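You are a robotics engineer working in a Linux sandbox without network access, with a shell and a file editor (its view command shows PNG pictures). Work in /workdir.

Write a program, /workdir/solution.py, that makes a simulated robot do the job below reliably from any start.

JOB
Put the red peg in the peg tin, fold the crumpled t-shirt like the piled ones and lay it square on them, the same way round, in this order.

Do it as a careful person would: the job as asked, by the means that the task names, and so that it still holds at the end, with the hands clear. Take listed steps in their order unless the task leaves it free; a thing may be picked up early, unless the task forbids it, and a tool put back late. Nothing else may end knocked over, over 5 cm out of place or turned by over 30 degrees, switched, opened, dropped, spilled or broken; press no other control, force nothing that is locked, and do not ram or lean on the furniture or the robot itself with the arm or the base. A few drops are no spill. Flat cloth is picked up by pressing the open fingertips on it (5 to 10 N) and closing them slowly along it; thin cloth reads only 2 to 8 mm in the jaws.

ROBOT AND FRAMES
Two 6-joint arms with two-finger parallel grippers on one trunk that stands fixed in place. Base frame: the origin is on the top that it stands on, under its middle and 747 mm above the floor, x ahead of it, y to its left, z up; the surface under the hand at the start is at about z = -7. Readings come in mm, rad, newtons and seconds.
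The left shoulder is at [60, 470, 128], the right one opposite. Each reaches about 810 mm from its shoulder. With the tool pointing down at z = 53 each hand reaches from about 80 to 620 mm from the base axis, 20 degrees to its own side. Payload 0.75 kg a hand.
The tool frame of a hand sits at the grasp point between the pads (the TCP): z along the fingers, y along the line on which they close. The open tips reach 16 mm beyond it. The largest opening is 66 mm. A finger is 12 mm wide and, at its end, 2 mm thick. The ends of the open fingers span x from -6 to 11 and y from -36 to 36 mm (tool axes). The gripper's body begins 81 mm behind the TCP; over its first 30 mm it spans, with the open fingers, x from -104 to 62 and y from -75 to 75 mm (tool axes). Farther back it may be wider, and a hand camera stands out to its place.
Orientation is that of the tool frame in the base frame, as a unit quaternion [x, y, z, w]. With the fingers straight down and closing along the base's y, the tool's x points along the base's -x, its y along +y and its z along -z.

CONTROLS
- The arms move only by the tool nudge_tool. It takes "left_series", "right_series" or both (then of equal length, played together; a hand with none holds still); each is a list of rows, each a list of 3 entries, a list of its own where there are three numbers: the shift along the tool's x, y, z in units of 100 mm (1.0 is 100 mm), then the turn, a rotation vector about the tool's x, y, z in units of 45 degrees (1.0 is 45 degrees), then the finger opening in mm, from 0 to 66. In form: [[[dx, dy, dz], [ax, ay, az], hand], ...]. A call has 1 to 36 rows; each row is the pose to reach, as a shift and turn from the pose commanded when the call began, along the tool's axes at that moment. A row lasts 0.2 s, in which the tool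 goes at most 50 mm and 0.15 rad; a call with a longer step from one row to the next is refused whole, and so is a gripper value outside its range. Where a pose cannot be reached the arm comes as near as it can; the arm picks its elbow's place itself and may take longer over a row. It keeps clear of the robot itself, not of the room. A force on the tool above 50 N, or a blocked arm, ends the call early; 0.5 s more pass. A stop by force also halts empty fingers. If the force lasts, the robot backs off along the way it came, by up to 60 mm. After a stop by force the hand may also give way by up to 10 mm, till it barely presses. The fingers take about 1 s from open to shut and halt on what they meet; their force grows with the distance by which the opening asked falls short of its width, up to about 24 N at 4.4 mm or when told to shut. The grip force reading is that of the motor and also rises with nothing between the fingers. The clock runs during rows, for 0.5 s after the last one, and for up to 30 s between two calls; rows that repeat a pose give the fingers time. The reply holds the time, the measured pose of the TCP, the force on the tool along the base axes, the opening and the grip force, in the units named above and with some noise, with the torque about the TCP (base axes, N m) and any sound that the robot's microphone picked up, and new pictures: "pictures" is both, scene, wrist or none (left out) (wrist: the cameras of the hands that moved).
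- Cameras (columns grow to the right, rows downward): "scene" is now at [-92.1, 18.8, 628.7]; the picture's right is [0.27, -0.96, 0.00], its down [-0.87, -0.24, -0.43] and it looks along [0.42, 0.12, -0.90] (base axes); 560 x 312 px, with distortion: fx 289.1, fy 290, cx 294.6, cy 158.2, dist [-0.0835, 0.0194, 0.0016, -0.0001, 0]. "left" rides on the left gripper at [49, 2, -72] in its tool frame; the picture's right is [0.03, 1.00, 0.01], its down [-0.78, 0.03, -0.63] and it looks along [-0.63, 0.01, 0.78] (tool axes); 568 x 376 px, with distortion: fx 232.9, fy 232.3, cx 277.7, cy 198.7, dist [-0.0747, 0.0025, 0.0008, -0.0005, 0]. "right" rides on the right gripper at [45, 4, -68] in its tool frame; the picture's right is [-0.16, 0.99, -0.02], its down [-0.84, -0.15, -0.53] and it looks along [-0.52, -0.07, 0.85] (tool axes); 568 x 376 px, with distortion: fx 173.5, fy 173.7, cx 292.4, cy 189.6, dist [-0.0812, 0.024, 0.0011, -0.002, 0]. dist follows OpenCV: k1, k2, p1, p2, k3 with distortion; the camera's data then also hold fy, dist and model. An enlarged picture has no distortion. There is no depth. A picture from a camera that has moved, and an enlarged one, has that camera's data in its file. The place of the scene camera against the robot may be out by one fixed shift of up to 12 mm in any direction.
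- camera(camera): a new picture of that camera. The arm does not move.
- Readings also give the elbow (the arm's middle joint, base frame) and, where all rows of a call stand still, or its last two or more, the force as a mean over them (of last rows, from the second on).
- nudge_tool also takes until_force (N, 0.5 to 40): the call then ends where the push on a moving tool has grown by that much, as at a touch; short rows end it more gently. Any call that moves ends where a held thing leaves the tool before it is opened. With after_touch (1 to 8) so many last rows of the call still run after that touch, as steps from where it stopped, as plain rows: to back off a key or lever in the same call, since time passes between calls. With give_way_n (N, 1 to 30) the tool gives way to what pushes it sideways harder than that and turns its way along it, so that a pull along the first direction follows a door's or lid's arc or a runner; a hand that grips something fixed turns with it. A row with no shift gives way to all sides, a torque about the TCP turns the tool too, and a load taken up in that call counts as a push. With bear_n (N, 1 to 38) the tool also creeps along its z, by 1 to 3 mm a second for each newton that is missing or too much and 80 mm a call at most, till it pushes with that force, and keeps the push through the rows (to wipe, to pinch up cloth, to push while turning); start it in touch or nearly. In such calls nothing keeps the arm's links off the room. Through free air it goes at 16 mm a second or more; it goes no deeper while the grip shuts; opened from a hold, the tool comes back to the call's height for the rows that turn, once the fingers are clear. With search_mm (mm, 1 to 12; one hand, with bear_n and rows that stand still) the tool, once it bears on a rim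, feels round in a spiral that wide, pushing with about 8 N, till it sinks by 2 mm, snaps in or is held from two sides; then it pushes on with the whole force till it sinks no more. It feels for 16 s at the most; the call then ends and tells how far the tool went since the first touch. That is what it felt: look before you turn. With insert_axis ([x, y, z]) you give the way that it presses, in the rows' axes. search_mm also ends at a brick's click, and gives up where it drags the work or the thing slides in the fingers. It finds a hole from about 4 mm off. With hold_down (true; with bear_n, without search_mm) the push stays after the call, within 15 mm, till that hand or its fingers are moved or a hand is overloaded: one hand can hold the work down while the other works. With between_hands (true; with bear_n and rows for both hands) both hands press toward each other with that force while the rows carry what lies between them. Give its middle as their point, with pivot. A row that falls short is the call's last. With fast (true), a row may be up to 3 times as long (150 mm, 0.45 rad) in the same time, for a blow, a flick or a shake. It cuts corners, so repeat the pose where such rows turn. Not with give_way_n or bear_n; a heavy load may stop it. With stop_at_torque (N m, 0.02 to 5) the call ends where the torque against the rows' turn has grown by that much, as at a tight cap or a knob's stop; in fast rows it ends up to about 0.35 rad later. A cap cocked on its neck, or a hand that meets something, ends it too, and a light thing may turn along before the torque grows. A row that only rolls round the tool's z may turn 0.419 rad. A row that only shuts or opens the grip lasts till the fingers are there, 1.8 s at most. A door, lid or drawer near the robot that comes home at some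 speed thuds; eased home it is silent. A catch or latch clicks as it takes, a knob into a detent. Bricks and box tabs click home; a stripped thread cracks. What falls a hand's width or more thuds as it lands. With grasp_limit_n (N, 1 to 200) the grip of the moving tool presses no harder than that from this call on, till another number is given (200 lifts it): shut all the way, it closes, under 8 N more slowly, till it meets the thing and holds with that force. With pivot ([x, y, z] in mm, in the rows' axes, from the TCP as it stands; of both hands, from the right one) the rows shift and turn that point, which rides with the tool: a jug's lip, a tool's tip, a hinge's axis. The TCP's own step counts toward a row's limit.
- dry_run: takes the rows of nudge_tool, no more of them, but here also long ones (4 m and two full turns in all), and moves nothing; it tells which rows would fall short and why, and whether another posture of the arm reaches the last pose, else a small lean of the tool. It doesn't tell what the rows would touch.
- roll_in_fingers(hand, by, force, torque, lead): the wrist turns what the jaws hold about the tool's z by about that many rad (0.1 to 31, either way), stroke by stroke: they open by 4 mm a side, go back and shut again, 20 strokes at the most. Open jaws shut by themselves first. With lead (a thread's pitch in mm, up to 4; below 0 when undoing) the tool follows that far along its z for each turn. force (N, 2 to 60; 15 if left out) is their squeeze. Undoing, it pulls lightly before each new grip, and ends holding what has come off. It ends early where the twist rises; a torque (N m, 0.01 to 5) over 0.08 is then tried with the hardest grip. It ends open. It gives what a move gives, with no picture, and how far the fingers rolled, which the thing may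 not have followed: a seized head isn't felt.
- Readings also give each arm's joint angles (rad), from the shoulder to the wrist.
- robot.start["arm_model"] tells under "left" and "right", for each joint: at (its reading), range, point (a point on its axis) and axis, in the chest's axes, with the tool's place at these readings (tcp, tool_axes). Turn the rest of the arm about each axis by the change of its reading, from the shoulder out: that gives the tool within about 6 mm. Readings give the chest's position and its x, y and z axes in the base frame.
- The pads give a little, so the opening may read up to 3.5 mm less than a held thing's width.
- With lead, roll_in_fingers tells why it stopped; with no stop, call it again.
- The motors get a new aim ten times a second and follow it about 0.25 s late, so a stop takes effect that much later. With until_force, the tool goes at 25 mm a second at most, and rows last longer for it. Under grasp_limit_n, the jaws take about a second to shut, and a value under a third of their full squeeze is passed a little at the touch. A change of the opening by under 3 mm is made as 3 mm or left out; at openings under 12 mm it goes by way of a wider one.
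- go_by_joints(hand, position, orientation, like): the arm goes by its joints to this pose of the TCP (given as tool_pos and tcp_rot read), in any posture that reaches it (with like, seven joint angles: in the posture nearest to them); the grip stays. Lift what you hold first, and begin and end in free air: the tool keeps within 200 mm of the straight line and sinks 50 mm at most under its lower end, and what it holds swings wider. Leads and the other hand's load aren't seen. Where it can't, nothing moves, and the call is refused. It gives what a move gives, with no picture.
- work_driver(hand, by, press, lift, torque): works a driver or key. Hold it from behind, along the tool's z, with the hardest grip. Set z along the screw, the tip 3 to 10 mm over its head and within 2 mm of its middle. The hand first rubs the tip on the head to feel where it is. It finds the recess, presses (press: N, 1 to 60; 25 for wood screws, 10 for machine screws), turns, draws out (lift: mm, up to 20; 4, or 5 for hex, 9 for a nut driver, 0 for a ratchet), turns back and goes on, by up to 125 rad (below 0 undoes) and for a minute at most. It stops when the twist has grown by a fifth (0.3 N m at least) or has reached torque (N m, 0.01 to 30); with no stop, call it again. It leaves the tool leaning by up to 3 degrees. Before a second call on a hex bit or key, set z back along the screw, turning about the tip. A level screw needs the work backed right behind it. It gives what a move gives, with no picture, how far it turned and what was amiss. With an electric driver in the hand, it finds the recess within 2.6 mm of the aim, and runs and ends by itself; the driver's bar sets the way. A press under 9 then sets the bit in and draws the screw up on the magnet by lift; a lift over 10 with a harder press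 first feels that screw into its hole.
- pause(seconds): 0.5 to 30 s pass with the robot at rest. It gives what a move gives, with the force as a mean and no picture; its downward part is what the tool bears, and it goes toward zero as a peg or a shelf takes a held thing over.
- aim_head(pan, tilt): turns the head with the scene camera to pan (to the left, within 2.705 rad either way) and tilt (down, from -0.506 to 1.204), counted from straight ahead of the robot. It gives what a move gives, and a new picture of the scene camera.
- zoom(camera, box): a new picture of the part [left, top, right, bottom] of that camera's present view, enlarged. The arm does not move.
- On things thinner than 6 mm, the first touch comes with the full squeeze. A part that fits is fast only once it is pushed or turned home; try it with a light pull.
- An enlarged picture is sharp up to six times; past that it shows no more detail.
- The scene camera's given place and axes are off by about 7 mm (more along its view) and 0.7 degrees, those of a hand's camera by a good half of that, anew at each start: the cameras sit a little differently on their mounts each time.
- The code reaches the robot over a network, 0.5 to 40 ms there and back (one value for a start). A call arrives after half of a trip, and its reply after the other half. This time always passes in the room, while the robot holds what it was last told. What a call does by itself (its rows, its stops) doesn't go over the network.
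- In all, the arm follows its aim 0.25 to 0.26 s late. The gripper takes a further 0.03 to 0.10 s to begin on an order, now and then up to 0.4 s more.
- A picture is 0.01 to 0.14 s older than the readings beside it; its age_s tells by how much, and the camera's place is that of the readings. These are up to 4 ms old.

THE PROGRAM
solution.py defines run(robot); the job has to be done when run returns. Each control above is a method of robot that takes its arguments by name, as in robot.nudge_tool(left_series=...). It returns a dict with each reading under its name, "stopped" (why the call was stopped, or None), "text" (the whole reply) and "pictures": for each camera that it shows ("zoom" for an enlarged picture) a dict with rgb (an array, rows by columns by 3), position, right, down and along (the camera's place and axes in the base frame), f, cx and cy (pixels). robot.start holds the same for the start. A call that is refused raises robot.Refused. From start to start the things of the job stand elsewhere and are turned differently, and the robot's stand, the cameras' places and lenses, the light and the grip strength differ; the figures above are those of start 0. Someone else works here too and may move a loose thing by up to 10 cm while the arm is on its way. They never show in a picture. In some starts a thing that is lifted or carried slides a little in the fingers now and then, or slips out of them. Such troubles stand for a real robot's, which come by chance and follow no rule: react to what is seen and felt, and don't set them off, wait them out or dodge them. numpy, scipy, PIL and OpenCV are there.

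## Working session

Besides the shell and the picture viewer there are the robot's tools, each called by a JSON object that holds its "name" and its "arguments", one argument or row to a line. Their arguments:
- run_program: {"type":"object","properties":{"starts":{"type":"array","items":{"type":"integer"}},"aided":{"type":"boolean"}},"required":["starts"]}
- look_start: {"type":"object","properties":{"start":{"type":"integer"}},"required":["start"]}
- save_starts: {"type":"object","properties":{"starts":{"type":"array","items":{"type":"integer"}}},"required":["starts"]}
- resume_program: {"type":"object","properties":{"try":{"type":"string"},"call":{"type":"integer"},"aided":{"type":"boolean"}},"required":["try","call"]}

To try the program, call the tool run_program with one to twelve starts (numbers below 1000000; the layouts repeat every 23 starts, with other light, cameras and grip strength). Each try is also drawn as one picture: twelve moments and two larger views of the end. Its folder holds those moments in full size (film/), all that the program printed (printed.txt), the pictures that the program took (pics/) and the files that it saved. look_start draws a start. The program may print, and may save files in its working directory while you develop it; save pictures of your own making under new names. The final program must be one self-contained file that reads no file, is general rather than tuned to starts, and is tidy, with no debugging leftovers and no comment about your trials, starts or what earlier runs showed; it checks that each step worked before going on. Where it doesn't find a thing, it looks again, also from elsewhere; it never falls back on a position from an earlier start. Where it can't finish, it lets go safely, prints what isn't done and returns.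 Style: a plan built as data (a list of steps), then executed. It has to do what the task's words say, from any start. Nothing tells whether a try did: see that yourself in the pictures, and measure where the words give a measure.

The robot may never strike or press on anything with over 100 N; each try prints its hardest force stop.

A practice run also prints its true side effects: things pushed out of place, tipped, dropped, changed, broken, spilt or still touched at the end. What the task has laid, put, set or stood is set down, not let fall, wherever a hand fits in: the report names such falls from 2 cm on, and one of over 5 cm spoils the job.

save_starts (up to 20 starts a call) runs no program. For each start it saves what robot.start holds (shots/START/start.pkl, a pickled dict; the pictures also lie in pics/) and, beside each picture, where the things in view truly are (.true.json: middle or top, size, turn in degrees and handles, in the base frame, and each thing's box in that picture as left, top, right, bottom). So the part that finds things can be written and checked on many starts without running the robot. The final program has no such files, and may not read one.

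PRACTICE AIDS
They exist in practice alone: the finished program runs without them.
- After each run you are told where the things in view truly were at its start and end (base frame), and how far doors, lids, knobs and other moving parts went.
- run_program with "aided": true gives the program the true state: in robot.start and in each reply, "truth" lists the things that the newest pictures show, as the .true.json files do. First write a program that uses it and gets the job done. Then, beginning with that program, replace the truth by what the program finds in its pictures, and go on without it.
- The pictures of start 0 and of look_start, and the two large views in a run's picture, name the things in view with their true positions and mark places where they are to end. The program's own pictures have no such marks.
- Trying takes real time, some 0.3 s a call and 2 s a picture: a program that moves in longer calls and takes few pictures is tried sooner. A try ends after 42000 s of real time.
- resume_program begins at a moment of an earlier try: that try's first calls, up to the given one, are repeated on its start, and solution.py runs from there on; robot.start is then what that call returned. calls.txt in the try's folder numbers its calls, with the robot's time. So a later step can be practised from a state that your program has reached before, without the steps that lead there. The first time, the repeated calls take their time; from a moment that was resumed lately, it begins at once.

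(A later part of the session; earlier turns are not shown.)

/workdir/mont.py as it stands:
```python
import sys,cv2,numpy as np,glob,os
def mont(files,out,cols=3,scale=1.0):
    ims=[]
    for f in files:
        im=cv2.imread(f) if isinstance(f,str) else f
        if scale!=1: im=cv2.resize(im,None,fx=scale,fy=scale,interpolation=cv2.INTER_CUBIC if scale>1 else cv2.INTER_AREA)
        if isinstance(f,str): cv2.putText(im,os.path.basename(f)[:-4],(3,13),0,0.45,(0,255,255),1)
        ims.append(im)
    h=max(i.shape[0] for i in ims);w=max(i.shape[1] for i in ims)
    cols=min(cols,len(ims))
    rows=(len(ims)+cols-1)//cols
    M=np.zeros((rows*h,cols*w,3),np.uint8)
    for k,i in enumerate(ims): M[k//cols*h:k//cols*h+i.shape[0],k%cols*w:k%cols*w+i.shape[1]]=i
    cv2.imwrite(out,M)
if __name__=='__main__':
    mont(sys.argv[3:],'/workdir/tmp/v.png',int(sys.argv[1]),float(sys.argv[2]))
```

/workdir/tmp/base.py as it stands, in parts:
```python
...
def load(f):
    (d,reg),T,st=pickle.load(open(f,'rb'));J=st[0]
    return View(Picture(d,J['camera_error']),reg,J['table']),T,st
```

```bash
cd /workdir && cat src/50_spread.py src/60_fold.py dev/dbg.py dev/f3.py
```

```text
# ---------------------------------------------------------------- steps: spreading the shirt

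HALF_LENGTH, HALF_BODY, HALF_SPAN = 222.0, 155.0, 235.0  # of the spread shirt
WORK_REGION = ((30, -220), (615, 420))


def see_shirt(job, *heights, region=WORK_REGION):
    view = job.view(region)
    outlines = loose_cloth(view, job.pile, *heights)
    top(view, traceback.extract_stack()[-2].name, lines=outlines)  # DEV
    if not outlines:
        raise Trouble("cannot see the shirt")
    return outlines


def survey(job):
    """Find the things that the shirt has to keep clear of."""
    job.pile = job.seek("the pile", find_pile, TABLE)
    job.pile = find_pile(job.view(around(job.pile.centre, 165))) or job.pile
    job.tin = job.seek("the peg tin", find_tin, PEG_REGION)


def clear_frame(job, wish, shifts, yaws, places, widths, way=(0, 1)):
    """The frame near `wish` in which cloth of these half widths at these places keeps off other things."""
    things = [(job.tin.outline, 3.0), (job.pile.outline, 2.0)] + [(job.basket, 1.0)] * (job.basket is not None)
    border = [(u, side * np.interp(u, places, widths))
              for u in range(places[0], places[-1], 12) for side in (-1, -0.5, 0, 1)]

    def cost(frame):
        points = [frame.point(*uv) for uv in border]
        overlap = sum(weight * max(0, *(depth_in(thing, p) + 10 for p in points)) for thing, weight in things)
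        return overlap + 0.8 * abs(frame.yaw - wish.yaw) + 0.25 * np.linalg.norm(frame.centre - wish.centre)

    return min((Box(wish.centre + shift * vec(*way), wish.yaw + yaw) for shift in shifts for yaw in yaws), key=cost)


def level_grip(job, hand, xy, yaw, opening, wish=0):
    """A pose whose fingertips close level with the table, across `yaw`, leaning about as wished."""
    for lean in sorted(range(-44, 45, 4), key=lambda lean: abs(lean - wish)):
        if all(job.arms.reaches(hand, job.above(xy, z), pointing(yaw, lean)) for z in (-5, 70)):
            return Way(job.above(xy, 0), pointing(yaw, lean), opening)
    return Way(job.above(xy, 0), job.arms.leaning(hand, job.above(xy, 70)).rot, opening)


def both_hands(job, half, path):
    """Ways for two hands that stay `half` either side of the shirt's axis, through (u, height, least lean, yaw)."""
    return {h: [job.arms.leaning(h, job.above(job.shirt.point(u, SIDE[h] * half), z), yaw, lean)
                for u, z, lean, yaw in path] for h in HANDS}


def take_sleeves(job):
    """Lift the heap by the tip that sticks out most; the opposite sleeve then trails on the table."""
    arms = job.arms
    heap = see_shirt(job, 8, region=TABLE)[0]
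    middle = heap.mean(0)
    tip = max(tips_of(heap), key=lambda t: np.linalg.norm(t.point - middle) + 20 * t.outward @ unit((350, 0) - middle))
    job.pinch({"left": level_grip(job, "left", tip.point - 25 * tip.outward, heading(tip.outward), 40)})
    job.carry({"left": [arms.leaning("left", job.above(tip.point + (20, 20), 150), heading(tip.outward)),
                        arms.leaning("left", (300, 120, 370), -30, 30), arms.leaning("left", (400, 100, 520), 0, 50),
                        arms.leaning("left", (415, 100, 465), 0, 50), arms.leaning("left", (500, 110, 330), 0, 45)]})
    tips = [t for t in tips_of(see_shirt(job, 8, region=((200, -80), (560, 300)))[0], 60) if t.point[0] < 470]
    tip = max(tips, key=lambda t: t.point @ direction(155))
    spot = tip.point - 24 * tip.outward
    log('tips', tips, spot)  # DEV
    job.pinch({"right": level_grip(job, "right", spot, np.clip(heading(-tip.outward), 20, 90), 40)})


def lay_by_sleeves(job):
    """Stretch the shirt between its sleeves and draw it onto the table, so that its hem lies flat."""
    job.shirt = clear_frame(job, Box(vec(200, 70), 0), range(-40, 120, 5), (0, 4, 8, 12),
                            (-50, 40, 55, 300), (HALF_SPAN, HALF_SPAN, HALF_BODY + 10, HALF_BODY + 10))
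    job.carry(both_hands(job, 200, [(340, 375, 45, None), (272, 280, 30, None), (150, 140, 10, None),
                                    (68, 60, 0, None), (0, 50, 0, None)]))
    job.arms.grip(HANDS, 40)
    job.park()


def lay_by_hem(job):
    """Lift the shirt by the corners of its hem and lay it out flat on its other face, collar ahead."""
    arms, frame = job.arms, job.shirt
    shape = Shape(see_shirt(job, 3)[:1], frame)
    corners = {h: frame.point(*vec(*shape.corner(h)) * (1, SIDE[h])) for h in HANDS}
    hem = corners["left"] - corners["right"]
    log('hem', corners, np.linalg.norm(hem))  # DEV
    if not 270 < np.linalg.norm(hem) < 350:
        raise Trouble("the hem does not lie open")
    yaw = heading(hem) - 90
    job.pinch({h: level_grip(job, h, Box(corners[h], yaw).point(-18, -SIDE[h] * 24), yaw, 42) for h in HANDS})
    job.carry(both_hands(job, 114, [(210, 255, 10, frame.yaw), (110, 477, 55, frame.yaw)]))
    job.shirt = clear_frame(job, Box(vec(345, 95), 0), range(-50, 105, 5), (-8, -4, 0),
                            (-215, 25, 45, 130, 200), (HALF_BODY + 10, HALF_BODY + 10, 210, 220, 110))
    a = job.shirt.yaw
    far = min(190, 190 - 0.9 * (job.shirt.point(190, 0)[1] - 130))
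    log('lane', job.shirt, far)  # DEV
    job.carry(both_hands(job, 114, [(far - 5, 462, 60, a), (far, 432, 60, a), (far - 32, 400, 50, a), (-5, 215, 10, a),
                                    (-155, 57, 0, a), (-212, 14, 0, a)]))
    arms.grip(HANDS, 22)
    arms.move({h: Way(arms.aim[h].tip + at(SIDE[h] * 28 * job.shirt.axes[1], 4)) for h in HANDS})
    job.park()


# ---------------------------------------------------------------- steps: folding

STIFF = 18.0  # how far pinched cloth stands out of the jaws before it hangs


def find_collar(outlines, frame):
    """The point midway between the two tips of the collar, at the far end of the frame."""
    points = Shape(outlines, frame).points
    points = points[np.abs(points[:, 1]) < 125]
    points = points[points[:, 0] > points[:, 0].max() - 45]

    def tips(v):
        return [points[np.argmax(points[:, 0] - 0.5 * np.abs(points[:, 1] - v - side * 53))] for side in (-1, 1)]

    def sharp(v):
        return sum(t[0] - 0.5 * abs(t[1] - v - side * 53) for side, t in zip((-1, 1), tips(v)))

    return frame.point(*np.mean(tips(max(range(-60, 61, 2), key=sharp)), axis=0))


def crease_hold(job, hand, point, yaw, lean, roll=0.0, stiff=STIFF):
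    """A pose that holds a crease along `yaw` and lets the cloth hang from `point`.

    The hand rolls about the crease, and gives up some of its lean along it, as little as reach and trunk allow.
    """
    tilts = [(l, r) for l in range(-40, 41, 5) for r in range(-100, 101, 5)]
    for l, r in sorted(tilts, key=lambda t: 5 * (t[0] - lean) ** 2 + (t[1] - roll) ** 2):
        rot = Rotation.from_rotvec(np.radians(r) * at(direction(yaw), 0)) * pointing(yaw, l)
        tip = point + stiff * (-UP - rot.apply(UP))
        if job.arms.reaches(hand, tip, rot) and trunk_gap(tip, rot) > 14:
            return Way(tip, rot)
    raise Trouble(f"the {hand} hand cannot reach {np.round(point)}")


def fold_in_half(job):
    """Lift the shirt by its waist and lay it down so that the lower half trails under the upper."""
    arms, bite, half = job.arms, V.get('wbite', 46), V.get('whalf', 128)
    outlines = see_shirt(job, 3)[:1]
    shape = Shape(outlines, job.shirt)
    collar = find_collar(outlines, job.shirt)
    hips = job.shirt.point(-100, (shape.side("left", -150, -50) - shape.side("right", -150, -50)) / 2)
    flat = Box(collar - V.get('drop', HALF_LENGTH) * unit(collar - hips), heading(collar - hips))
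    shape = Shape(outlines, flat)
    flat = flat._replace(centre=flat.point(0, (shape.side("left", -70, -10) - shape.side("right", -70, -10)) / 2))
    job.shirt = flat  # DEV
    profile(job, Shape(outlines, flat))  # DEV
    job.pinch({h: level_grip(job, h, flat.point(0, SIDE[h] * half), flat.yaw - SIDE[h] * 90, bite, 8) for h in HANDS})

    job.shirt = goal = clear_frame(job, Box(vec(245, 25), 60), range(0, 60, 5), (0, 5),
                                   (-5, 20, 120, 220), (HALF_BODY + 5, 200, HALF_SPAN, HALF_BODY), (-0.5, 1))
    drop = HALF_LENGTH - bite / 2
    over = Box(goal.point(drop, 0), goal.yaw)
    path = [(flat, 120), (flat, drop + 45), (Box((flat.centre + over.centre) / 2, (flat.yaw + goal.yaw) / 2), drop + 55)]
    path += [(Box(goal.point(u, 0), goal.yaw), z)
             for u, z in ((drop + 12, drop + 25), (drop + 4, drop), (112, 100), (52, 38), (bite / 2 - 4, 12))]
    job.carry({h: [crease_hold(job, h, job.above(frame.point(0, SIDE[h] * half), z), frame.yaw - SIDE[h] * 90, 8)
                   for frame, z in path] for h in HANDS}, speed=170)
    arms.grip(HANDS, 20)
    arms.move({h: Way(arms.aim[h].tip + at(-22 * goal.axes[0], 14)) for h in HANDS}, speed=100)
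    job.park()


def lay_on_pile(job):
    """Lift the halved shirt along its left crease and drape it on the pile, both sides trailing under."""
    arms, bite, crease = job.arms, V.get('bite', 50), V.get('crease', 96)
    job.pile = find_pile(job.view(around(job.pile.centre, 165))) or job.seek("the pile", find_pile, TABLE)
    pile = job.pile._replace(yaw=wrap(job.pile.yaw, 180))
    shirt = job.shirt
    shape = Shape(see_shirt(job, 6)[:1], shirt)
    profile(job, shape)  # DEV
    fold, front = shape.end(-1, 60, 110), shape.end(1, 40, 70, 80)
    places = {"left": front - V.get('back', 48), "right": fold + 20}
    leans = {"left": -20, "right": 20}
    job.pinch({h: level_grip(job, h, shirt.point(places[h], crease), shirt.yaw, bite, leans[h]) for h in HANDS})
    places = {h: u - (fold + front) / 2 for h, u in places.items()}
    shirt = Box(shirt.point((fold + front) / 2, 0), shirt.yaw)
    log('places', places, fold, front)  # DEV

    def ways(path, stiff=STIFF):
        return {h: [crease_hold(job, h, job.above(frame.point(places[h], v), z), frame.yaw, leans[h],
                                roll * (h == "left"), stiff) for frame, v, z, roll in path] for h in HANDS}

    hang = PILE_HEIGHT + crease + HALF_SPAN - bite / 2
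    edge = crease - 5
    side = V.get('side', -72)
    job.carry(ways([(shirt, 70, 130, 0), (shirt, 30, hang + 15, -20), (Box(vec(265, -60), 35), 0, hang + 20, -50),
                    (Box(vec(210, pile.centre[1]), 5), 60, hang + 20, -60), (pile, 60, hang + 15, -60)]), speed=170)
    top(job.view(around(pile.centre, 190)), 'over', 45, lines=[pile.outline])  # DEV
    job.carry(ways([(pile, 45, hang - 5, -60), (pile, side, hang - 26 + side, -60)]), speed=120)
    top(job.view(around(pile.centre, 190)), 'down', 45, lines=[pile.outline])  # DEV
    job.carry(ways([(pile, side + 5, hang - 138, -60), (pile, -30, PILE_HEIGHT + 122, -50), (pile, 30, PILE_HEIGHT + 62, -45)]), speed=120)
    job.carry(ways([(pile, edge - bite / 2 + 4, PILE_HEIGHT + 22, -40)], 0), speed=100)
    top(job.view(around(pile.centre, 190)), 'laid', 60, lines=[pile.outline])  # DEV
    arms.grip(HANDS, 20)
    arms.move(ways([(pile, edge + 8, PILE_HEIGHT + 36, -40), (pile, edge, PILE_HEIGHT + 75, -40), (pile, 30, PILE_HEIGHT + 130, -50)], 0), speed=100)
    arms.move({"left": arms.leaning("left", (330, 60, 190)), "right": arms.leaning("right", (200, -200, 190))})
    job.park()
    top(job.view(around(pile.centre, 190)), 'final', 60, lines=[pile.outline])  # DEV

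import os,time,pickle,glob,traceback
np.set_printoptions(precision=1,suppress=True,linewidth=200)
T0=time.time();LOG=open('log.txt','w');TRUTH={};NCALL=[0];REC=[];JOB=[None];NS=[0]
START=int(os.getcwd().split('start')[-1].split('_')[0])
def log(*a): print(*a,file=LOG,flush=True)
class Spy:
    def __init__(s,r):
        s.r=r;s.Refused=r.Refused;s.start=r.start;s.note(r.start)
    def note(s,r):
        for t in r.get('truth',[]):
            if 'centre' in t: TRUTH[t['name']+('2' if t['name'].startswith('folded') and t['centre'][2]<16 else '')]=t
    def __getattr__(s,n):
        def f(**k):
            r=getattr(s.r,n)(**k);NCALL[0]+=1;s.note(r);J=JOB[0]
            if n in('nudge_tool','go_by_joints') and J:
                hs=[h for h in HANDS if h+'_series' in k or k.get('hand')==h];old=J.arms.reading;J.arms.reading=r
                ex=[l[:110] for l in r['text'].split('\n') if not l.startswith(('left_','right_','chest','head','t:','left joints','right joints','stops so'))]
                st=[f.name for f in traceback.extract_stack()[:-1] if f.name not in('play','move','<module>','run','go','_run_code','_run_module_code','run_path','_run_module_as_main')]
                log(f"#{NCALL[0]} t={r['t']}",'>'.join(st[-2:]),*[f"{h[0]}{J.arms.tip(h).round().astype(int)} o{r[h+'_opening']} F{np.round(r[h+'_contact_force']).astype(int)}" for h in hs],ex or '');J.arms.reading=old
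            return r
        return f
def shirt(): return TRUTH.get('green t-shirt')
def tshirt(msg=''):
    t=shirt()
    if t: log('   shirt',msg,np.array(t['own_corners']+[t['neck']]).astype(int).tolist(),t['lies_open'],t['top_z'])
def keep(name,obj):
    NS[0]+=1;pickle.dump((obj,dict(TRUTH),state(JOB[0])),open(f'k_{NS[0]:02d}_{name}.pkl','wb'))
def top(v,name,z=3,lines=(),pts=()):
    im=v.above(v.picture.rgb[:,:,::-1],z).astype('uint8');px=lambda q:np.round((np.asarray(q)[...,:2]-v.low)/GRID).astype('int32')[...,::-1]
    for a in range(-100,700,100):
        for c in range(-400,500,100): cv2.circle(im,px(vec(a,c)).tolist(),2 if a==300 or c==0 else 1,(255,255,0),-1)
    t=shirt()
    for q in (t['own_corners']+[t['neck']] if t else ()): cv2.circle(im,px(q).tolist(),2,(0,0,255),-1)
    for l in lines: cv2.polylines(im,[px(l)],True,(0,255,255),1)
    for q in pts: cv2.circle(im,px(q).tolist(),3,(255,0,255),1)
    keep(name,(v.picture.data,(v.low,v.xy[-1,-1]+1)));cv2.imwrite(f'top_{NS[0]:02d}_{name}.png',im[::-1,::-1]);tshirt(name)
def state(J):
    A=J.arms
    return ({k:(('Box',tuple(v)) if isinstance(v,Box) else v) for k,v in J.__dict__.items() if k not in('robot','arms')},{h:tuple(w) for h,w in A.aim.items()},A.offset,{k:v for k,v in A.reading.items() if k not in('pictures','truth')},NCALL[0])
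def mark(J,name):
    J.arms.reading=J.robot.pause(seconds=0.5);r=J.arms.reading
    pickle.dump(state(J),open('/workdir/aims/s%d_%.0f_%d.pkl'%(START,r['t']*10,time.time()*1000),'wb'));log(f'== {name}: resume at call {NCALL[0]} t={r["t"]} real={time.time()-T0:.0f}')
def begin(robot):
    robot=Spy(robot);r=robot.start
    if 'arm_model' not in r: r['arm_model']=pickle.load(open('/workdir/shots/0/start.pkl','rb'))['arm_model']
    J=JOB[0]=Job(robot)
    for f in sorted(glob.glob('/workdir/aims/s%d_*'%START),key=os.path.getmtime) if r['t']>0 else ():
        d,aim,off,q,n=pickle.load(open(f,'rb'))
        if abs(q['t']-r['t'])<0.35 and all(np.abs(np.array(q[h+'_tool_pos'])-r[h+'_tool_pos']).max()<1.5 for h in HANDS):
            J.__dict__.update({k:(Box(*v[1]) if isinstance(v,tuple) and len(v)==2 and isinstance(v[0],str) else v) for k,v in d.items()});J.arms.aim={h:Way(*w) for h,w in aim.items()};J.arms.offset=off;NCALL[0]=n;log('restored',n)
    return J
def go(J,*steps):
    for s in steps:
        for i in range(3):
            try: s(J);break
            except Trouble as e:
                print('TROUBLE',s.__name__,e);log('TROUBLE',s.__name__,e);mark(J,'trouble')
                if i==2 or max(J.arms.tip(h)[2] for h in HANDS)>40: return False
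                J.arms.grip(HANDS,30);J.park()
        mark(J,s.__name__)
    return True
V={}
def profile(job,shape):
    r=lambda x:int(round(x)) if np.isfinite(x) else -1
    us=range(int(shape.points[:,0].min()),int(shape.points[:,0].max())-15,30)
    log('   prof',np.round(job.shirt.centre),round(job.shirt.yaw,1),*[h[0]+str([r(shape.side(h,u,u+30)) for u in us]) for h in HANDS],*[str([r(shape.end(w,v-15,v+15)) for v in (130,90,53,0,-53,-90,-130)]) for w in (1,-1)])
VAR={0:dict(),1:dict(bite=62,back=52),2:dict(bite=40,back=44),4:dict(side=-92),5:dict(bite=62,back=52,side=-92),6:dict(crease=90),
9:dict(bite=40,back=44,crease=90),12:dict(),13:dict(bite=62,back=52,crease=90),16:dict(side=-92,crease=90),17:dict(),18:dict()}
def run(robot):
    V.update(VAR.get(START,{}));log(V)
    J=begin(robot);go(J,calibrate,stow_peg,survey,take_sleeves,lay_by_sleeves,lay_by_hem,fold_in_half,lay_on_pile)
```

```bash
cd /workdir && cat ev.py ev2.py st.py tmp/m1.py tmp/base.py tmp/t4.py mk.sh; ls runs | tail -15; ls runs/041_start0
```

```text
exec(open('/workdir/tmp/base.py').read())
import re
for run in sys.argv[1:]:
  for d in sorted(glob.glob(f'/workdir/runs/{run}_start*'),key=lambda d:int(re.findall(r'start(\d+)',d)[0])):
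    fs=sorted(glob.glob(d+'/k_*_final.pkl'))
    if not fs: continue
    v,T,st=load(fs[-1]);T0=load(sorted(glob.glob(d+'/k_*'))[0])[1]
    if 'green t-shirt' not in T: continue
    s,p,p0=T['green t-shirt'],T['folded green t-shirt'],T0['folded green t-shirt'];B=Box(vec(*p0['centre'][:2]),p0['yaw']+90)
    c=B.local(np.array(s['corners'])[:,:2]);c=np.array([c[np.argmax(c@k)] for k in((1,1),(1,-1),(-1,-1),(-1,1))]);seen=Box(*st[0]['pile'][1])
    i=lambda a:np.round(a).astype(int).tolist()
    print(d.split('/')[-1],'FL FR RR RL',i(c),'top',round(s['top_z']-p['foot_top_z'][1]),'neck',i(B.local(vec(*s['neck'][:2]))),'hem',i(B.local(np.array(s['own_corners'])[:2,:2])),'pile moved',i(B.local(vec(*p['centre'][:2]))),p['yaw']-p0['yaw'],'seen',i(B.local(seen.centre)),round(wrap(seen.yaw-B.yaw,180)),open(d+'/log.txt').readline().strip())
exec(open('/workdir/tmp/base.py').read())
import re
i=lambda a:str(np.round(a).astype(int).tolist()).replace(' ','')
for name in sys.argv[2:]:
  print(name,'(hemL hemR slvR slvL neck)')
  for d in sorted(glob.glob(f'/workdir/runs/{sys.argv[1]}_start*'),key=lambda d:int(re.findall(r'start(\d+)',d)[0])):
    fs=sorted(glob.glob(d+f'/k_*_{name}.pkl'))
    if not fs: continue
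    _,T,st=pickle.load(open(fs[-1],'rb'));s=T['green t-shirt'];P=np.array(s['own_corners']+[s['neck']]);z=st[0]['table']
    B=Box(*st[0]['shirt'][1]);ex=''
    if name in('over','down','laid','final'):
        B=Box(*st[0]['pile'][1]);z+=41
    for h in HANDS:
        t=st[3][h+'_tool_pos']+16*Rotation.from_quat(st[3][h+'_tcp_rot']).apply(UP)+st[2][h]
        if abs(t[1])<420: ex+=' '+h[0]+i(np.r_[B.local(t[:2]),t[2]-z])+str(st[3][h+'_opening'])
    print(d.split('start')[-1],i(np.c_[B.local(P[:,:2]),P[:,2]-z]),'top',round(s['top_z']-z),ex)
import sys,glob,cv2,re,os
from mont import mont
run,cols,scale=sys.argv[1],int(sys.argv[2]),float(sys.argv[3]);ims=[]
for pat in sys.argv[4:]:
  name,_,k=pat.partition(':')
  for d in sorted(glob.glob(f'/workdir/runs/{run}_start*'),key=lambda d:int(re.findall(r'start(\d+)',d)[0])):
    fs=sorted(glob.glob(f'{d}/top_*_{name}.png'))
    try: f=fs[int(k or 0)]
    except IndexError: continue
    im=cv2.imread(f);im=cv2.resize(im,None,fx=scale,fy=scale,interpolation=cv2.INTER_CUBIC if scale>1 else cv2.INTER_AREA)
    cv2.putText(im,d.split('start')[-1]+' '+name,(3,14),0,0.5,(0,255,255),1);ims.append(im)
mont(ims,'/workdir/tmp/v.png',cols)
exec(open('/workdir/tmp/mock.py').read())
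import time
log=lambda *a:None
V['all']=len(sys.argv)==2
for n in map(int,sys.argv[1:]):
    t=time.time();print('#####',n,layout(n)[0][:2]);mock(n,[(lay_by_sleeves,SLV),(lay_by_hem,SLV),(fold_in_half,FLAT),(lay_on_pile,HALF)]);print(round(time.time()-t,1))
import sys,glob,pickle,os,json
sys.path[:0]=['/workdir']
import mont
for f in sorted(glob.glob('/workdir/src/*.py')): exec(compile(open(f).read(),f,'exec'))
np.set_printoptions(precision=1,suppress=True,linewidth=200)
def load(f):
    (d,reg),T,st=pickle.load(open(f,'rb'));J=st[0]
    return View(Picture(d,J['camera_error']),reg,J['table']),T,st
exec(open('/workdir/tmp/base.py').read())
import re
def print_of(view,outline):
    inside=cv2.erode(filled(view.xy.shape[:2],[np.round((outline-view.low)/GRID).astype(np.int32)[:,::-1]]),disc(10))>0
    tint=view.above(view.red-view.blue,10);light=view.above(view.red,10)
    a=tint-np.median(tint[inside]);b=light-np.median(light[inside])
    return inside,a,b
ims=[]
for name,run in (('fold_in_half','041'),('lay_on_pile','041'),('lay_by_hem','041')):
  for s in (0,1,4,5,13,16,17,18):
    v,T,st=load(sorted(glob.glob(f'runs/{run}_start{s}/k_*_{name}.pkl'))[0]);o=loose_cloth(v,Box(*st[0]['pile'][1]),5)[0]
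    ins,a,b=print_of(v,o);m=ins&(a>0.12)&(b>0.2)
    print(name,s,int(m.sum()*GRID**2),np.percentile(a[ins],(90,97,99.5))*100,end=' | ')
    im=np.dstack([ins*60+a*ins*500]*3).clip(0,255).astype('uint8');im[m]=(0,0,255);ims.append(cv2.resize(im[::-1,::-1],None,fx=.55,fy=.55,interpolation=cv2.INTER_AREA))
mont.mont(ims,'tmp/v.png',8)
cat src/[0-8]*.py dev/dbg.py dev/$1.py > solution.py; python3 -m py_compile solution.py
040_start5
040_start8
040_start9
041_start0
041_start1
041_start12
041_start13
041_start16
041_start17
041_start18
041_start2
041_start4
041_start5
041_start6
041_start9
calls.txt
film
film.png
k_01_take_sleeves.pkl
k_02_take_sleeves.pkl
k_03_lay_by_hem.pkl
k_04_fold_in_half.pkl
k_05_lay_on_pile.pkl
k_06_over.pkl
k_07_down.pkl
k_08_laid.pkl
k_09_final.pkl
log.txt
pics
printed.txt
solution.py
top_01_take_sleeves.png
top_02_take_sleeves.png
top_03_lay_by_hem.png
top_04_fold_in_half.png
top_05_lay_on_pile.png
top_06_over.png
top_07_down.png
top_08_laid.png
top_09_final.png
```

```bash
cd /workdir && python3 st.py 041 4 1.0 final:0 && python3 ev.py 041
```

```text
041_start0 FL FR RR RL [[92, 90], [102, -82], [-99, -20], [-101, 111]] top 41 neck [99, 13] hem [[88, 21], [105, -39]] pile moved [0, 0] 0.0 seen [-1, 0] 0 {}
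041_start1 FL FR RR RL [[81, 96], [104, -56], [-118, -17], [-101, 118]] top 47 neck [86, 8] hem [[29, 47], [97, 25]] pile moved [-2, 32] -5.0 seen [0, 1] 0 {'bite': 62, 'back': 52}
041_start2 FL FR RR RL [[76, 108], [116, -25], [-108, -43], [-106, 96]] top 49 neck [93, 12] hem [[72, 59], [44, 88]] pile moved [8, 40] 6.0 seen [3, 0] 0 {'bite': 40, 'back': 44}
041_start4 FL FR RR RL [[87, 82], [98, -83], [-112, -47], [-114, 75]] top 47 neck [91, -11] hem [[76, 7], [88, -9]] pile moved [1, 7] 1.0 seen [1, -7] 1 {'side': -92}
041_start5 FL FR RR RL [[90, 85], [122, -84], [-93, -54], [-92, 98]] top 49 neck [104, -3] hem [[45, 17], [111, -30]] pile moved [0, 0] 0.0 seen [4, 5] 0 {'bite': 62, 'back': 52, 'side': -92}
041_start9 FL FR RR RL [[79, 92], [106, -65], [-110, -52], [-103, 80]] top 51 neck [95, 3] hem [[71, 26], [53, 57]] pile moved [3, 4] 3.0 seen [2, 0] 0 {'bite': 40, 'back': 44, 'crease': 90}
041_start12 FL FR RR RL [[72, 105], [117, -50], [-96, -57], [-118, 91]] top 47 neck [92, 16] hem [[25, 39], [82, 34]] pile moved [2, 10] 3.0 seen [4, 3] 0 {}
041_start13 FL FR RR RL [[88, 91], [107, -55], [-118, -44], [-107, 99]] top 52 neck [97, 5] hem [[79, 44], [36, 53]] pile moved [4, 10] 5.0 seen [5, 2] 0 {'bite': 62, 'back': 52, 'crease': 90}
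041_start16 FL FR RR RL [[108, 62], [111, -56], [-114, -26], [-100, 92]] top 50 neck [89, -1] hem [[86, 21], [103, 52]] pile moved [0, -3] 1.0 seen [-1, -1] 0 {'side': -92, 'crease': 90}
041_start17 FL FR RR RL [[94, 96], [125, -33], [-101, -39], [-106, 93]] top 52 neck [102, 11] hem [[86, 69], [47, 87]] pile moved [4, 41] 8.0 seen [3, 3] 1 {}
041_start18 FL FR RR RL [[81, 105], [110, -47], [-112, -58], [-110, 92]] top 55 neck [97, -3] hem [[78, 42], [50, 59]] pile moved [3, 17] 4.0 seen [4, -1] 0 {}
```

View /workdir/tmp/v.png

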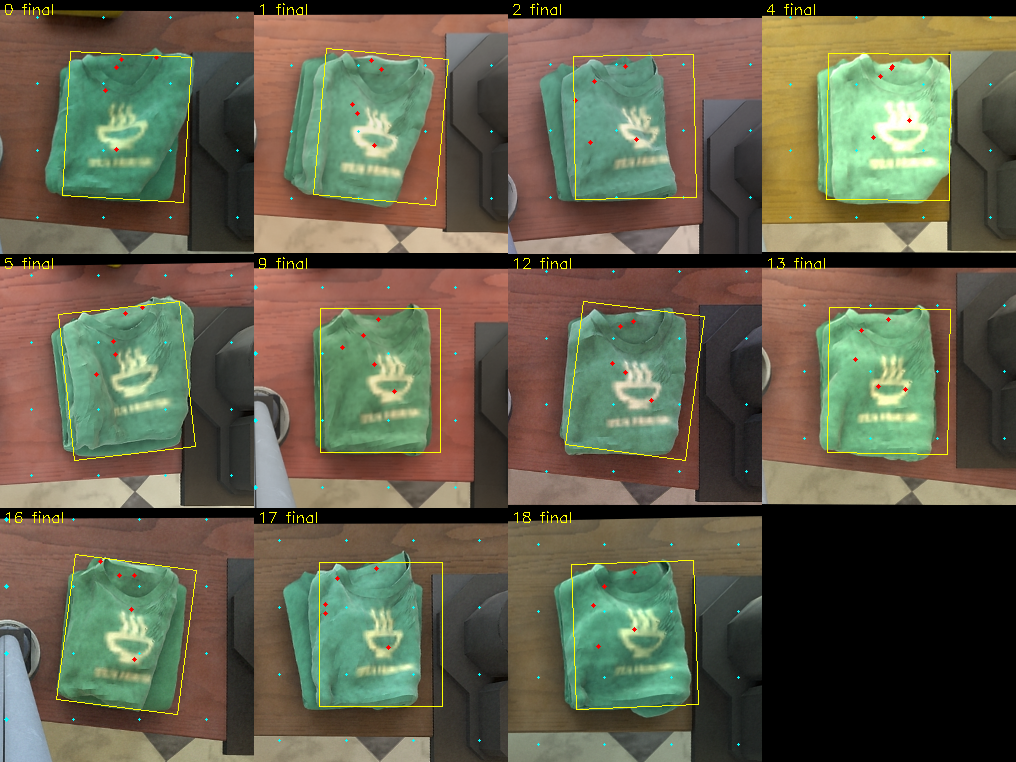

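View /workdir/runs/041_start4/film.png

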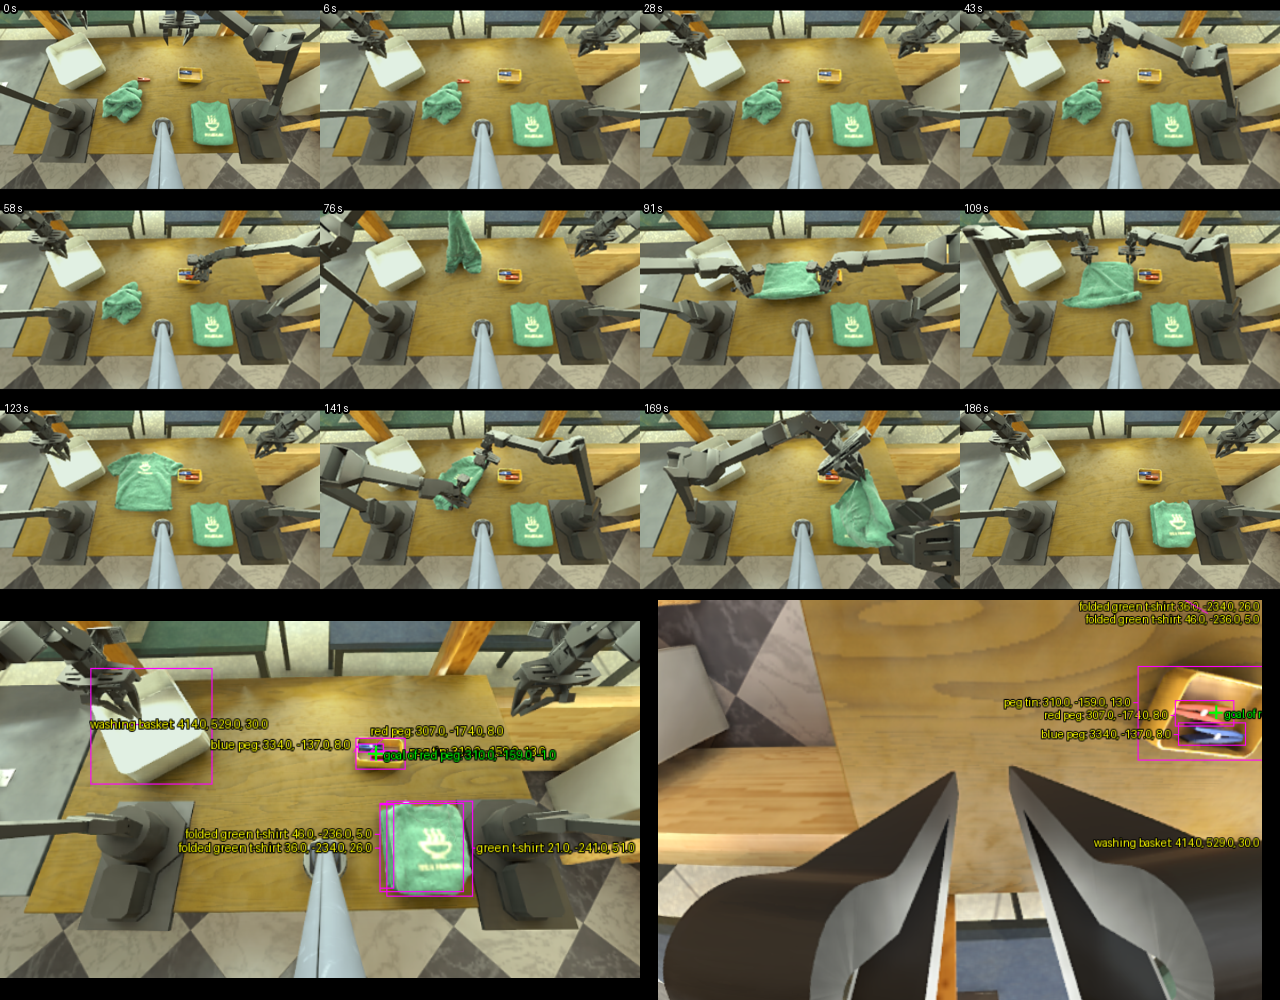

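```bash
cd /workdir && python3 ev2.py 041 lay_on_pile over down laid final | cut -c1-200; python3 - <<'E'
exec(open('/workdir/tmp/base.py').read())
v,T,st=load('runs/041_start4/k_09_final.pkl')
for k,t in T.items(): print(k,t)
E
```

```text
lay_on_pile (hemL hemR slvR slvL neck)
0 [[164,163,2],[180,-130,2],[104,-166,2],[141,156,33],[214,20,5]] top 33 
1 [[139,119,1],[164,-144,6],[85,-214,1],[85,171,1],[195,-2,21]] top 42 
2 [[180,126,6],[184,-136,0],[112,-203,0],[109,162,0],[218,-6,7]] top 30 
4 [[183,157,3],[163,-134,3],[112,-224,8],[130,200,3],[214,-9,18]] top 44 
5 [[128,122,2],[108,-139,2],[104,-158,1],[126,135,19],[197,-5,4]] top 42 
9 [[176,139,7],[170,-153,1],[153,-149,18],[107,165,1],[216,-12,7]] top 37 
12 [[137,139,0],[153,-99,12],[124,-216,3],[139,141,37],[206,2,20]] top 42 
13 [[178,130,0],[163,-138,0],[85,-177,-1],[109,160,-1],[222,-3,2]] top 29 
16 [[172,157,2],[183,-63,4],[76,-187,2],[101,179,2],[208,-8,21]] top 36 
17 [[172,130,0],[144,-154,0],[131,-137,16],[104,144,-1],[211,-17,10]] top 49 
18 [[194,159,2],[162,-117,1],[79,-204,1],[129,227,4],[211,-14,9]] top 32 
over (hemL hemR slvR slvL neck)
0 [[69,59,236],[97,57,97],[38,39,7],[-37,104,191],[99,46,258]] top 335  l[61,68,293]6.5 r[-90,55,313]6.2
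1 [[22,51,270],[93,79,80],[15,3,10],[-27,97,200],[90,51,240]] top 320  l[53,71,293]7.0 r[-93,52,303]5.2
2 [[55,62,247],[14,83,35],[-29,32,3],[-35,95,188],[73,56,205]] top 334  l[61,71,296]4.5 r[-94,53,320]3.8
4 [[66,66,237],[56,103,79],[-22,17,7],[-6,85,187],[82,55,224]] top 330  l[49,65,286]5.8 r[-94,55,316]6.5
5 [[39,53,259],[87,83,93],[47,15,10],[11,82,257],[94,53,253]] top 329  l[55,69,285]6.5 r[-90,54,308]4.6
9 [[64,61,237],[45,68,42],[18,13,2],[-25,96,177],[92,43,225]] top 326  l[64,66,292]4.7 r[-88,53,311]3.5
12 [[13,53,254],[57,100,74],[16,7,9],[-43,85,184],[84,49,232]] top 329  l[61,73,291]5.9 r[-99,52,310]7.0
13 [[57,55,246],[25,85,43],[-16,11,4],[-32,84,175],[84,55,212]] top 328  l[55,72,285]5.9 r[-92,56,303]7.3
16 [[69,77,233],[96,97,61],[34,3,8],[-34,108,192],[91,53,226]] top 311  l[51,70,288]4.5 r[-83,53,300]3.6
17 [[72,61,251],[45,71,34],[32,39,0],[-21,70,180],[94,51,214]] top 320  l[58,72,294]4.8 r[-93,48,306]6.7
18 [[72,61,231],[31,89,45],[-11,36,8],[-9,86,184],[83,49,188]] top 326  l[62,67,285]5.0 r[-85,47,307]5.0
down (hemL hemR slvR slvL neck)
0 [[69,-73,124],[107,-37,3],[50,36,3],[-34,-31,71],[100,-83,151]] top 219  l[53,-57,179]6.5 r[-91,-67,197]6.2
1 [[21,-79,156],[99,-5,8],[17,7,1],[-28,-37,76],[92,-81,129]] top 205  l[50,-56,176]7.0 r[-97,-71,186]5.2
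2 [[55,-68,138],[38,48,1],[-26,33,2],[-36,-39,71],[77,-75,100]] top 220  l[65,-51,183]4.5 r[-93,-74,207]3.8
4 [[69,-84,115],[81,-6,15],[-18,14,3],[-1,-70,58],[88,-102,111]] top 197  l[37,-79,151]5.8 r[-94,-90,183]6.5
5 [[45,-96,127],[104,-33,2],[61,14,2],[15,-67,122],[104,-104,126]] top 197  l[49,-75,155]6.5 r[-88,-91,177]4.6
9 [[61,-62,124],[45,46,5],[22,6,2],[-28,-34,63],[91,-76,114]] top 214  l[61,-56,179]4.7 r[-89,-72,200]3.5
12 [[10,-78,141],[76,-5,24],[9,3,0],[-47,-46,67],[84,-85,121]] top 217  l[58,-56,176]5.2 r[-100,-68,198]7.0
13 [[52,-73,138],[37,37,21],[-12,8,2],[-34,-48,59],[83,-82,108]] top 213  l[57,-53,174]5.9 r[-95,-70,190]7.3
16 [[70,-67,100],[106,43,14],[38,0,4],[-27,-43,49],[93,-87,95]] top 171  l[46,-74,154]4.5 r[-84,-88,164]3.6
17 [[67,-73,129],[49,35,7],[33,39,0],[-29,-62,60],[94,-81,99]] top 208  l[60,-54,174]4.8 r[-92,-73,193]6.7
18 [[70,-64,121],[43,33,13],[-15,38,10],[-8,-49,67],[86,-83,84]] top 212  l[64,-53,171]5.0 r[-86,-74,194]5.0
laid (hemL hemR slvR slvL neck)
0 [[89,18,13],[106,-38,3],[53,36,2],[-34,14,21],[97,9,27]] top 45  l[61,66,8]6.2 r[-80,72,16]6.2
1 [[29,25,22],[97,5,4],[16,16,1],[-28,-13,29],[88,-11,21]] top 41  l[54,60,13]7.0 r[-87,64,13]5.0
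2 [[68,44,16],[41,75,0],[-23,57,0],[-23,-13,9],[87,-3,8]] top 53  l[61,75,17]4.5 r[-84,68,19]3.8
4 [[75,13,11],[86,-5,4],[-16,22,3],[8,-31,24],[90,-7,15]] top 49  l[52,65,6]5.0 r[-86,66,21]6.5
5 [[43,16,18],[107,-35,2],[61,14,1],[15,43,2],[103,-6,15]] top 46  l[58,63,5]6.3 r[-79,59,17]4.6
9 [[67,23,16],[51,54,1],[22,6,1],[-19,-23,11],[90,-2,6]] top 57  l[60,66,11]4.7 r[-81,63,17]3.9
12 [[22,26,20],[76,17,1],[9,5,0],[-31,-36,20],[88,1,17]] top 47  l[58,68,14]5.9 r[-92,66,17]7.0
13 [[73,27,6],[32,38,0],[-11,7,1],[-18,-34,9],[91,-17,5]] top 52  l[59,55,18]5.9 r[-83,54,19]7.3
16 [[88,19,23],[105,53,2],[38,0,2],[-34,-15,33],[90,-3,34]] top 48  l[52,63,12]4.5 r[-77,63,16]4.2
17 [[79,39,0],[49,61,-1],[33,60,-1],[-21,-31,8],[97,-17,7]] top 53  l[60,68,16]4.8 r[-82,67,14]6.7
18 [[73,23,2],[47,41,1],[-15,41,8],[5,-17,20],[89,-26,11]] top 56  l[58,69,17]5.6 r[-78,66,14]5.3
final (hemL hemR slvR slvL neck)
0 [[89,21,12],[106,-39,3],[53,36,2],[-34,14,21],[100,13,26]] top 42 
1 [[29,45,25],[98,23,5],[16,37,1],[-29,7,29],[86,7,22]] top 47 
2 [[69,59,18],[40,89,1],[-23,68,0],[-19,-2,8],[90,13,8]] top 48 
4 [[75,14,12],[87,-3,4],[-16,23,3],[10,-31,23],[90,-5,15]] top 49 
5 [[41,12,18],[107,-35,2],[61,14,2],[15,44,3],[100,-9,13]] top 50 
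9 [[69,26,16],[51,57,2],[25,10,1],[-16,-21,10],[93,3,6]] top 51 
12 [[22,36,21],[79,32,1],[11,15,0],[-27,-28,19],[88,14,18]] top 46 
13 [[75,42,6],[31,50,0],[-9,16,1],[-12,-25,8],[92,2,5]] top 51 
16 [[87,22,21],[105,54,3],[39,-2,2],[-35,-16,32],[90,0,29]] top 51 
17 [[84,64,0],[46,83,0],[32,82,0],[-19,-12,8],[99,6,9]] top 51 
18 [[74,43,2],[47,60,1],[-16,56,9],[8,0,20],[93,-2,10]] top 55 
red peg {'name': 'red peg', 'centre': [307.0, -174.0, 8.0], 'size': [73.0, 19.0, 17.0], 'yaw': 86.0, 'tilt': 0, 'foot_top_z': [-1.0, 16.0]}
green t-shirt {'name': 'green t-shirt', 'centre': [21.0, -241.0, 51.0], 'corners': [[-78.0, -286.0, 63.0], [132.0, -326.0, 43.0], [123.0, -161.0, 38.0], [-78.0, -164.0, 58.0]], 'top_z': 83.0, 'own_corners': [[111.0, -235.0, 46.0], [123.0, -252.0, 38.0], [20.0, -225.0, 37.0], [46.0, -279.0, 57.0]], 'lies_open': 0.24, 'neck': [126.0, -254.0, 49.0]}
blue peg {'name': 'blue peg', 'centre': [334.0, -137.0, 8.0], 'size': [73.0, 19.0, 17.0], 'yaw': -90.0, 'tilt': 0, 'foot_top_z': [-1.0, 16.0]}
peg tin {'name': 'peg tin', 'centre': [310.0, -159.0, 13.0], 'size': [133.0, 80.0, 37.0], 'yaw': -94.0, 'tilt': 0, 'foot_top_z': [-5.0, 32.0]}
washing basket {'name': 'washing basket', 'centre': [414.0, 529.0, 30.0], 'size': [326.0, 241.0, 70.0], 'yaw': 35.0, 'tilt': 0, 'foot_top_z': [-5.0, 65.0]}
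folded green t-shirt {'name': 'folded green t-shirt', 'centre': [36.0, -234.0, 26.0], 'size': [189.0, 229.0, 21.0], 'yaw': -90.0, 'tilt': 0, 'foot_top_z': [16.0, 36.0]}
folded green t-shirt2 {'name': 'folded green t-shirt', 'centre': [46.0, -236.0, 5.0], 'size': [189.0, 229.0, 21.0], 'yaw': -92.0, 'tilt': 0, 'foot_top_z': [-8.0, 17.0]}
```

```bash
cd /workdir && python3 st.py 041 4 0.75 fold_in_half:0 && cp tmp/v.png tmp/v1.png && python3 st.py 041 4 0.75 lay_on_pile:0
```

```text
(no output)
```

View /workdir/tmp/v1.png

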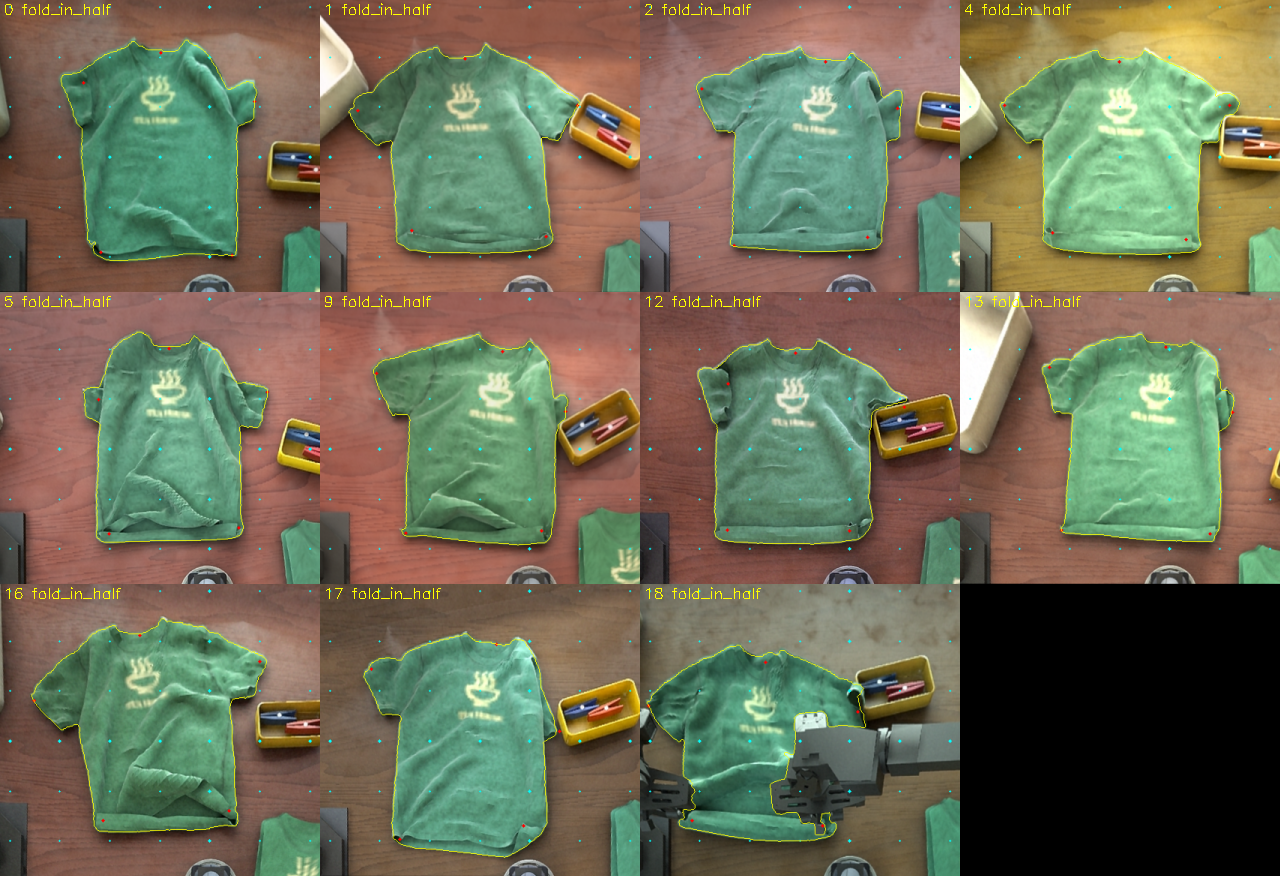

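View /workdir/tmp/v.png

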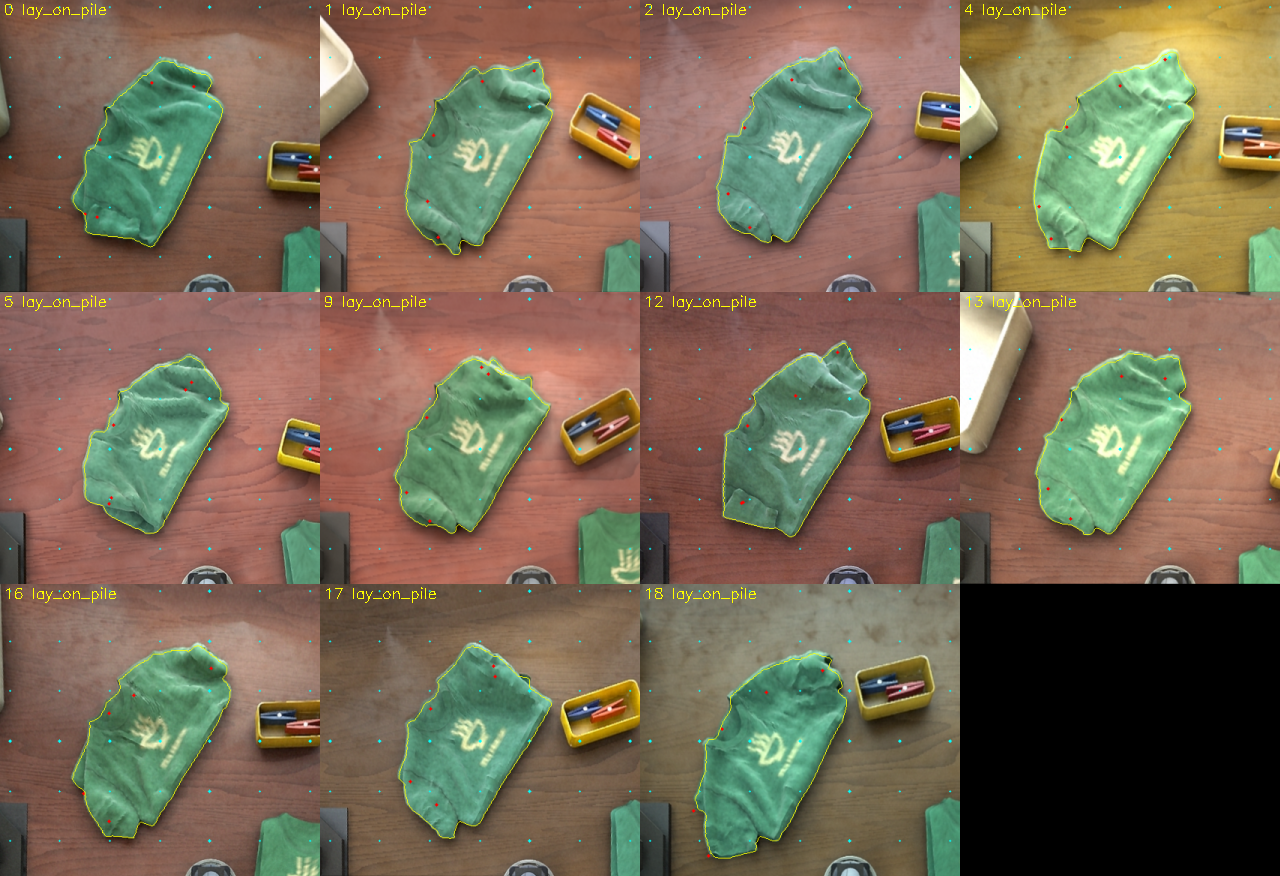

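```bash
cd /workdir && python3 st.py 041 6 0.85 down:0 laid:0
```

```text
(no output)
```

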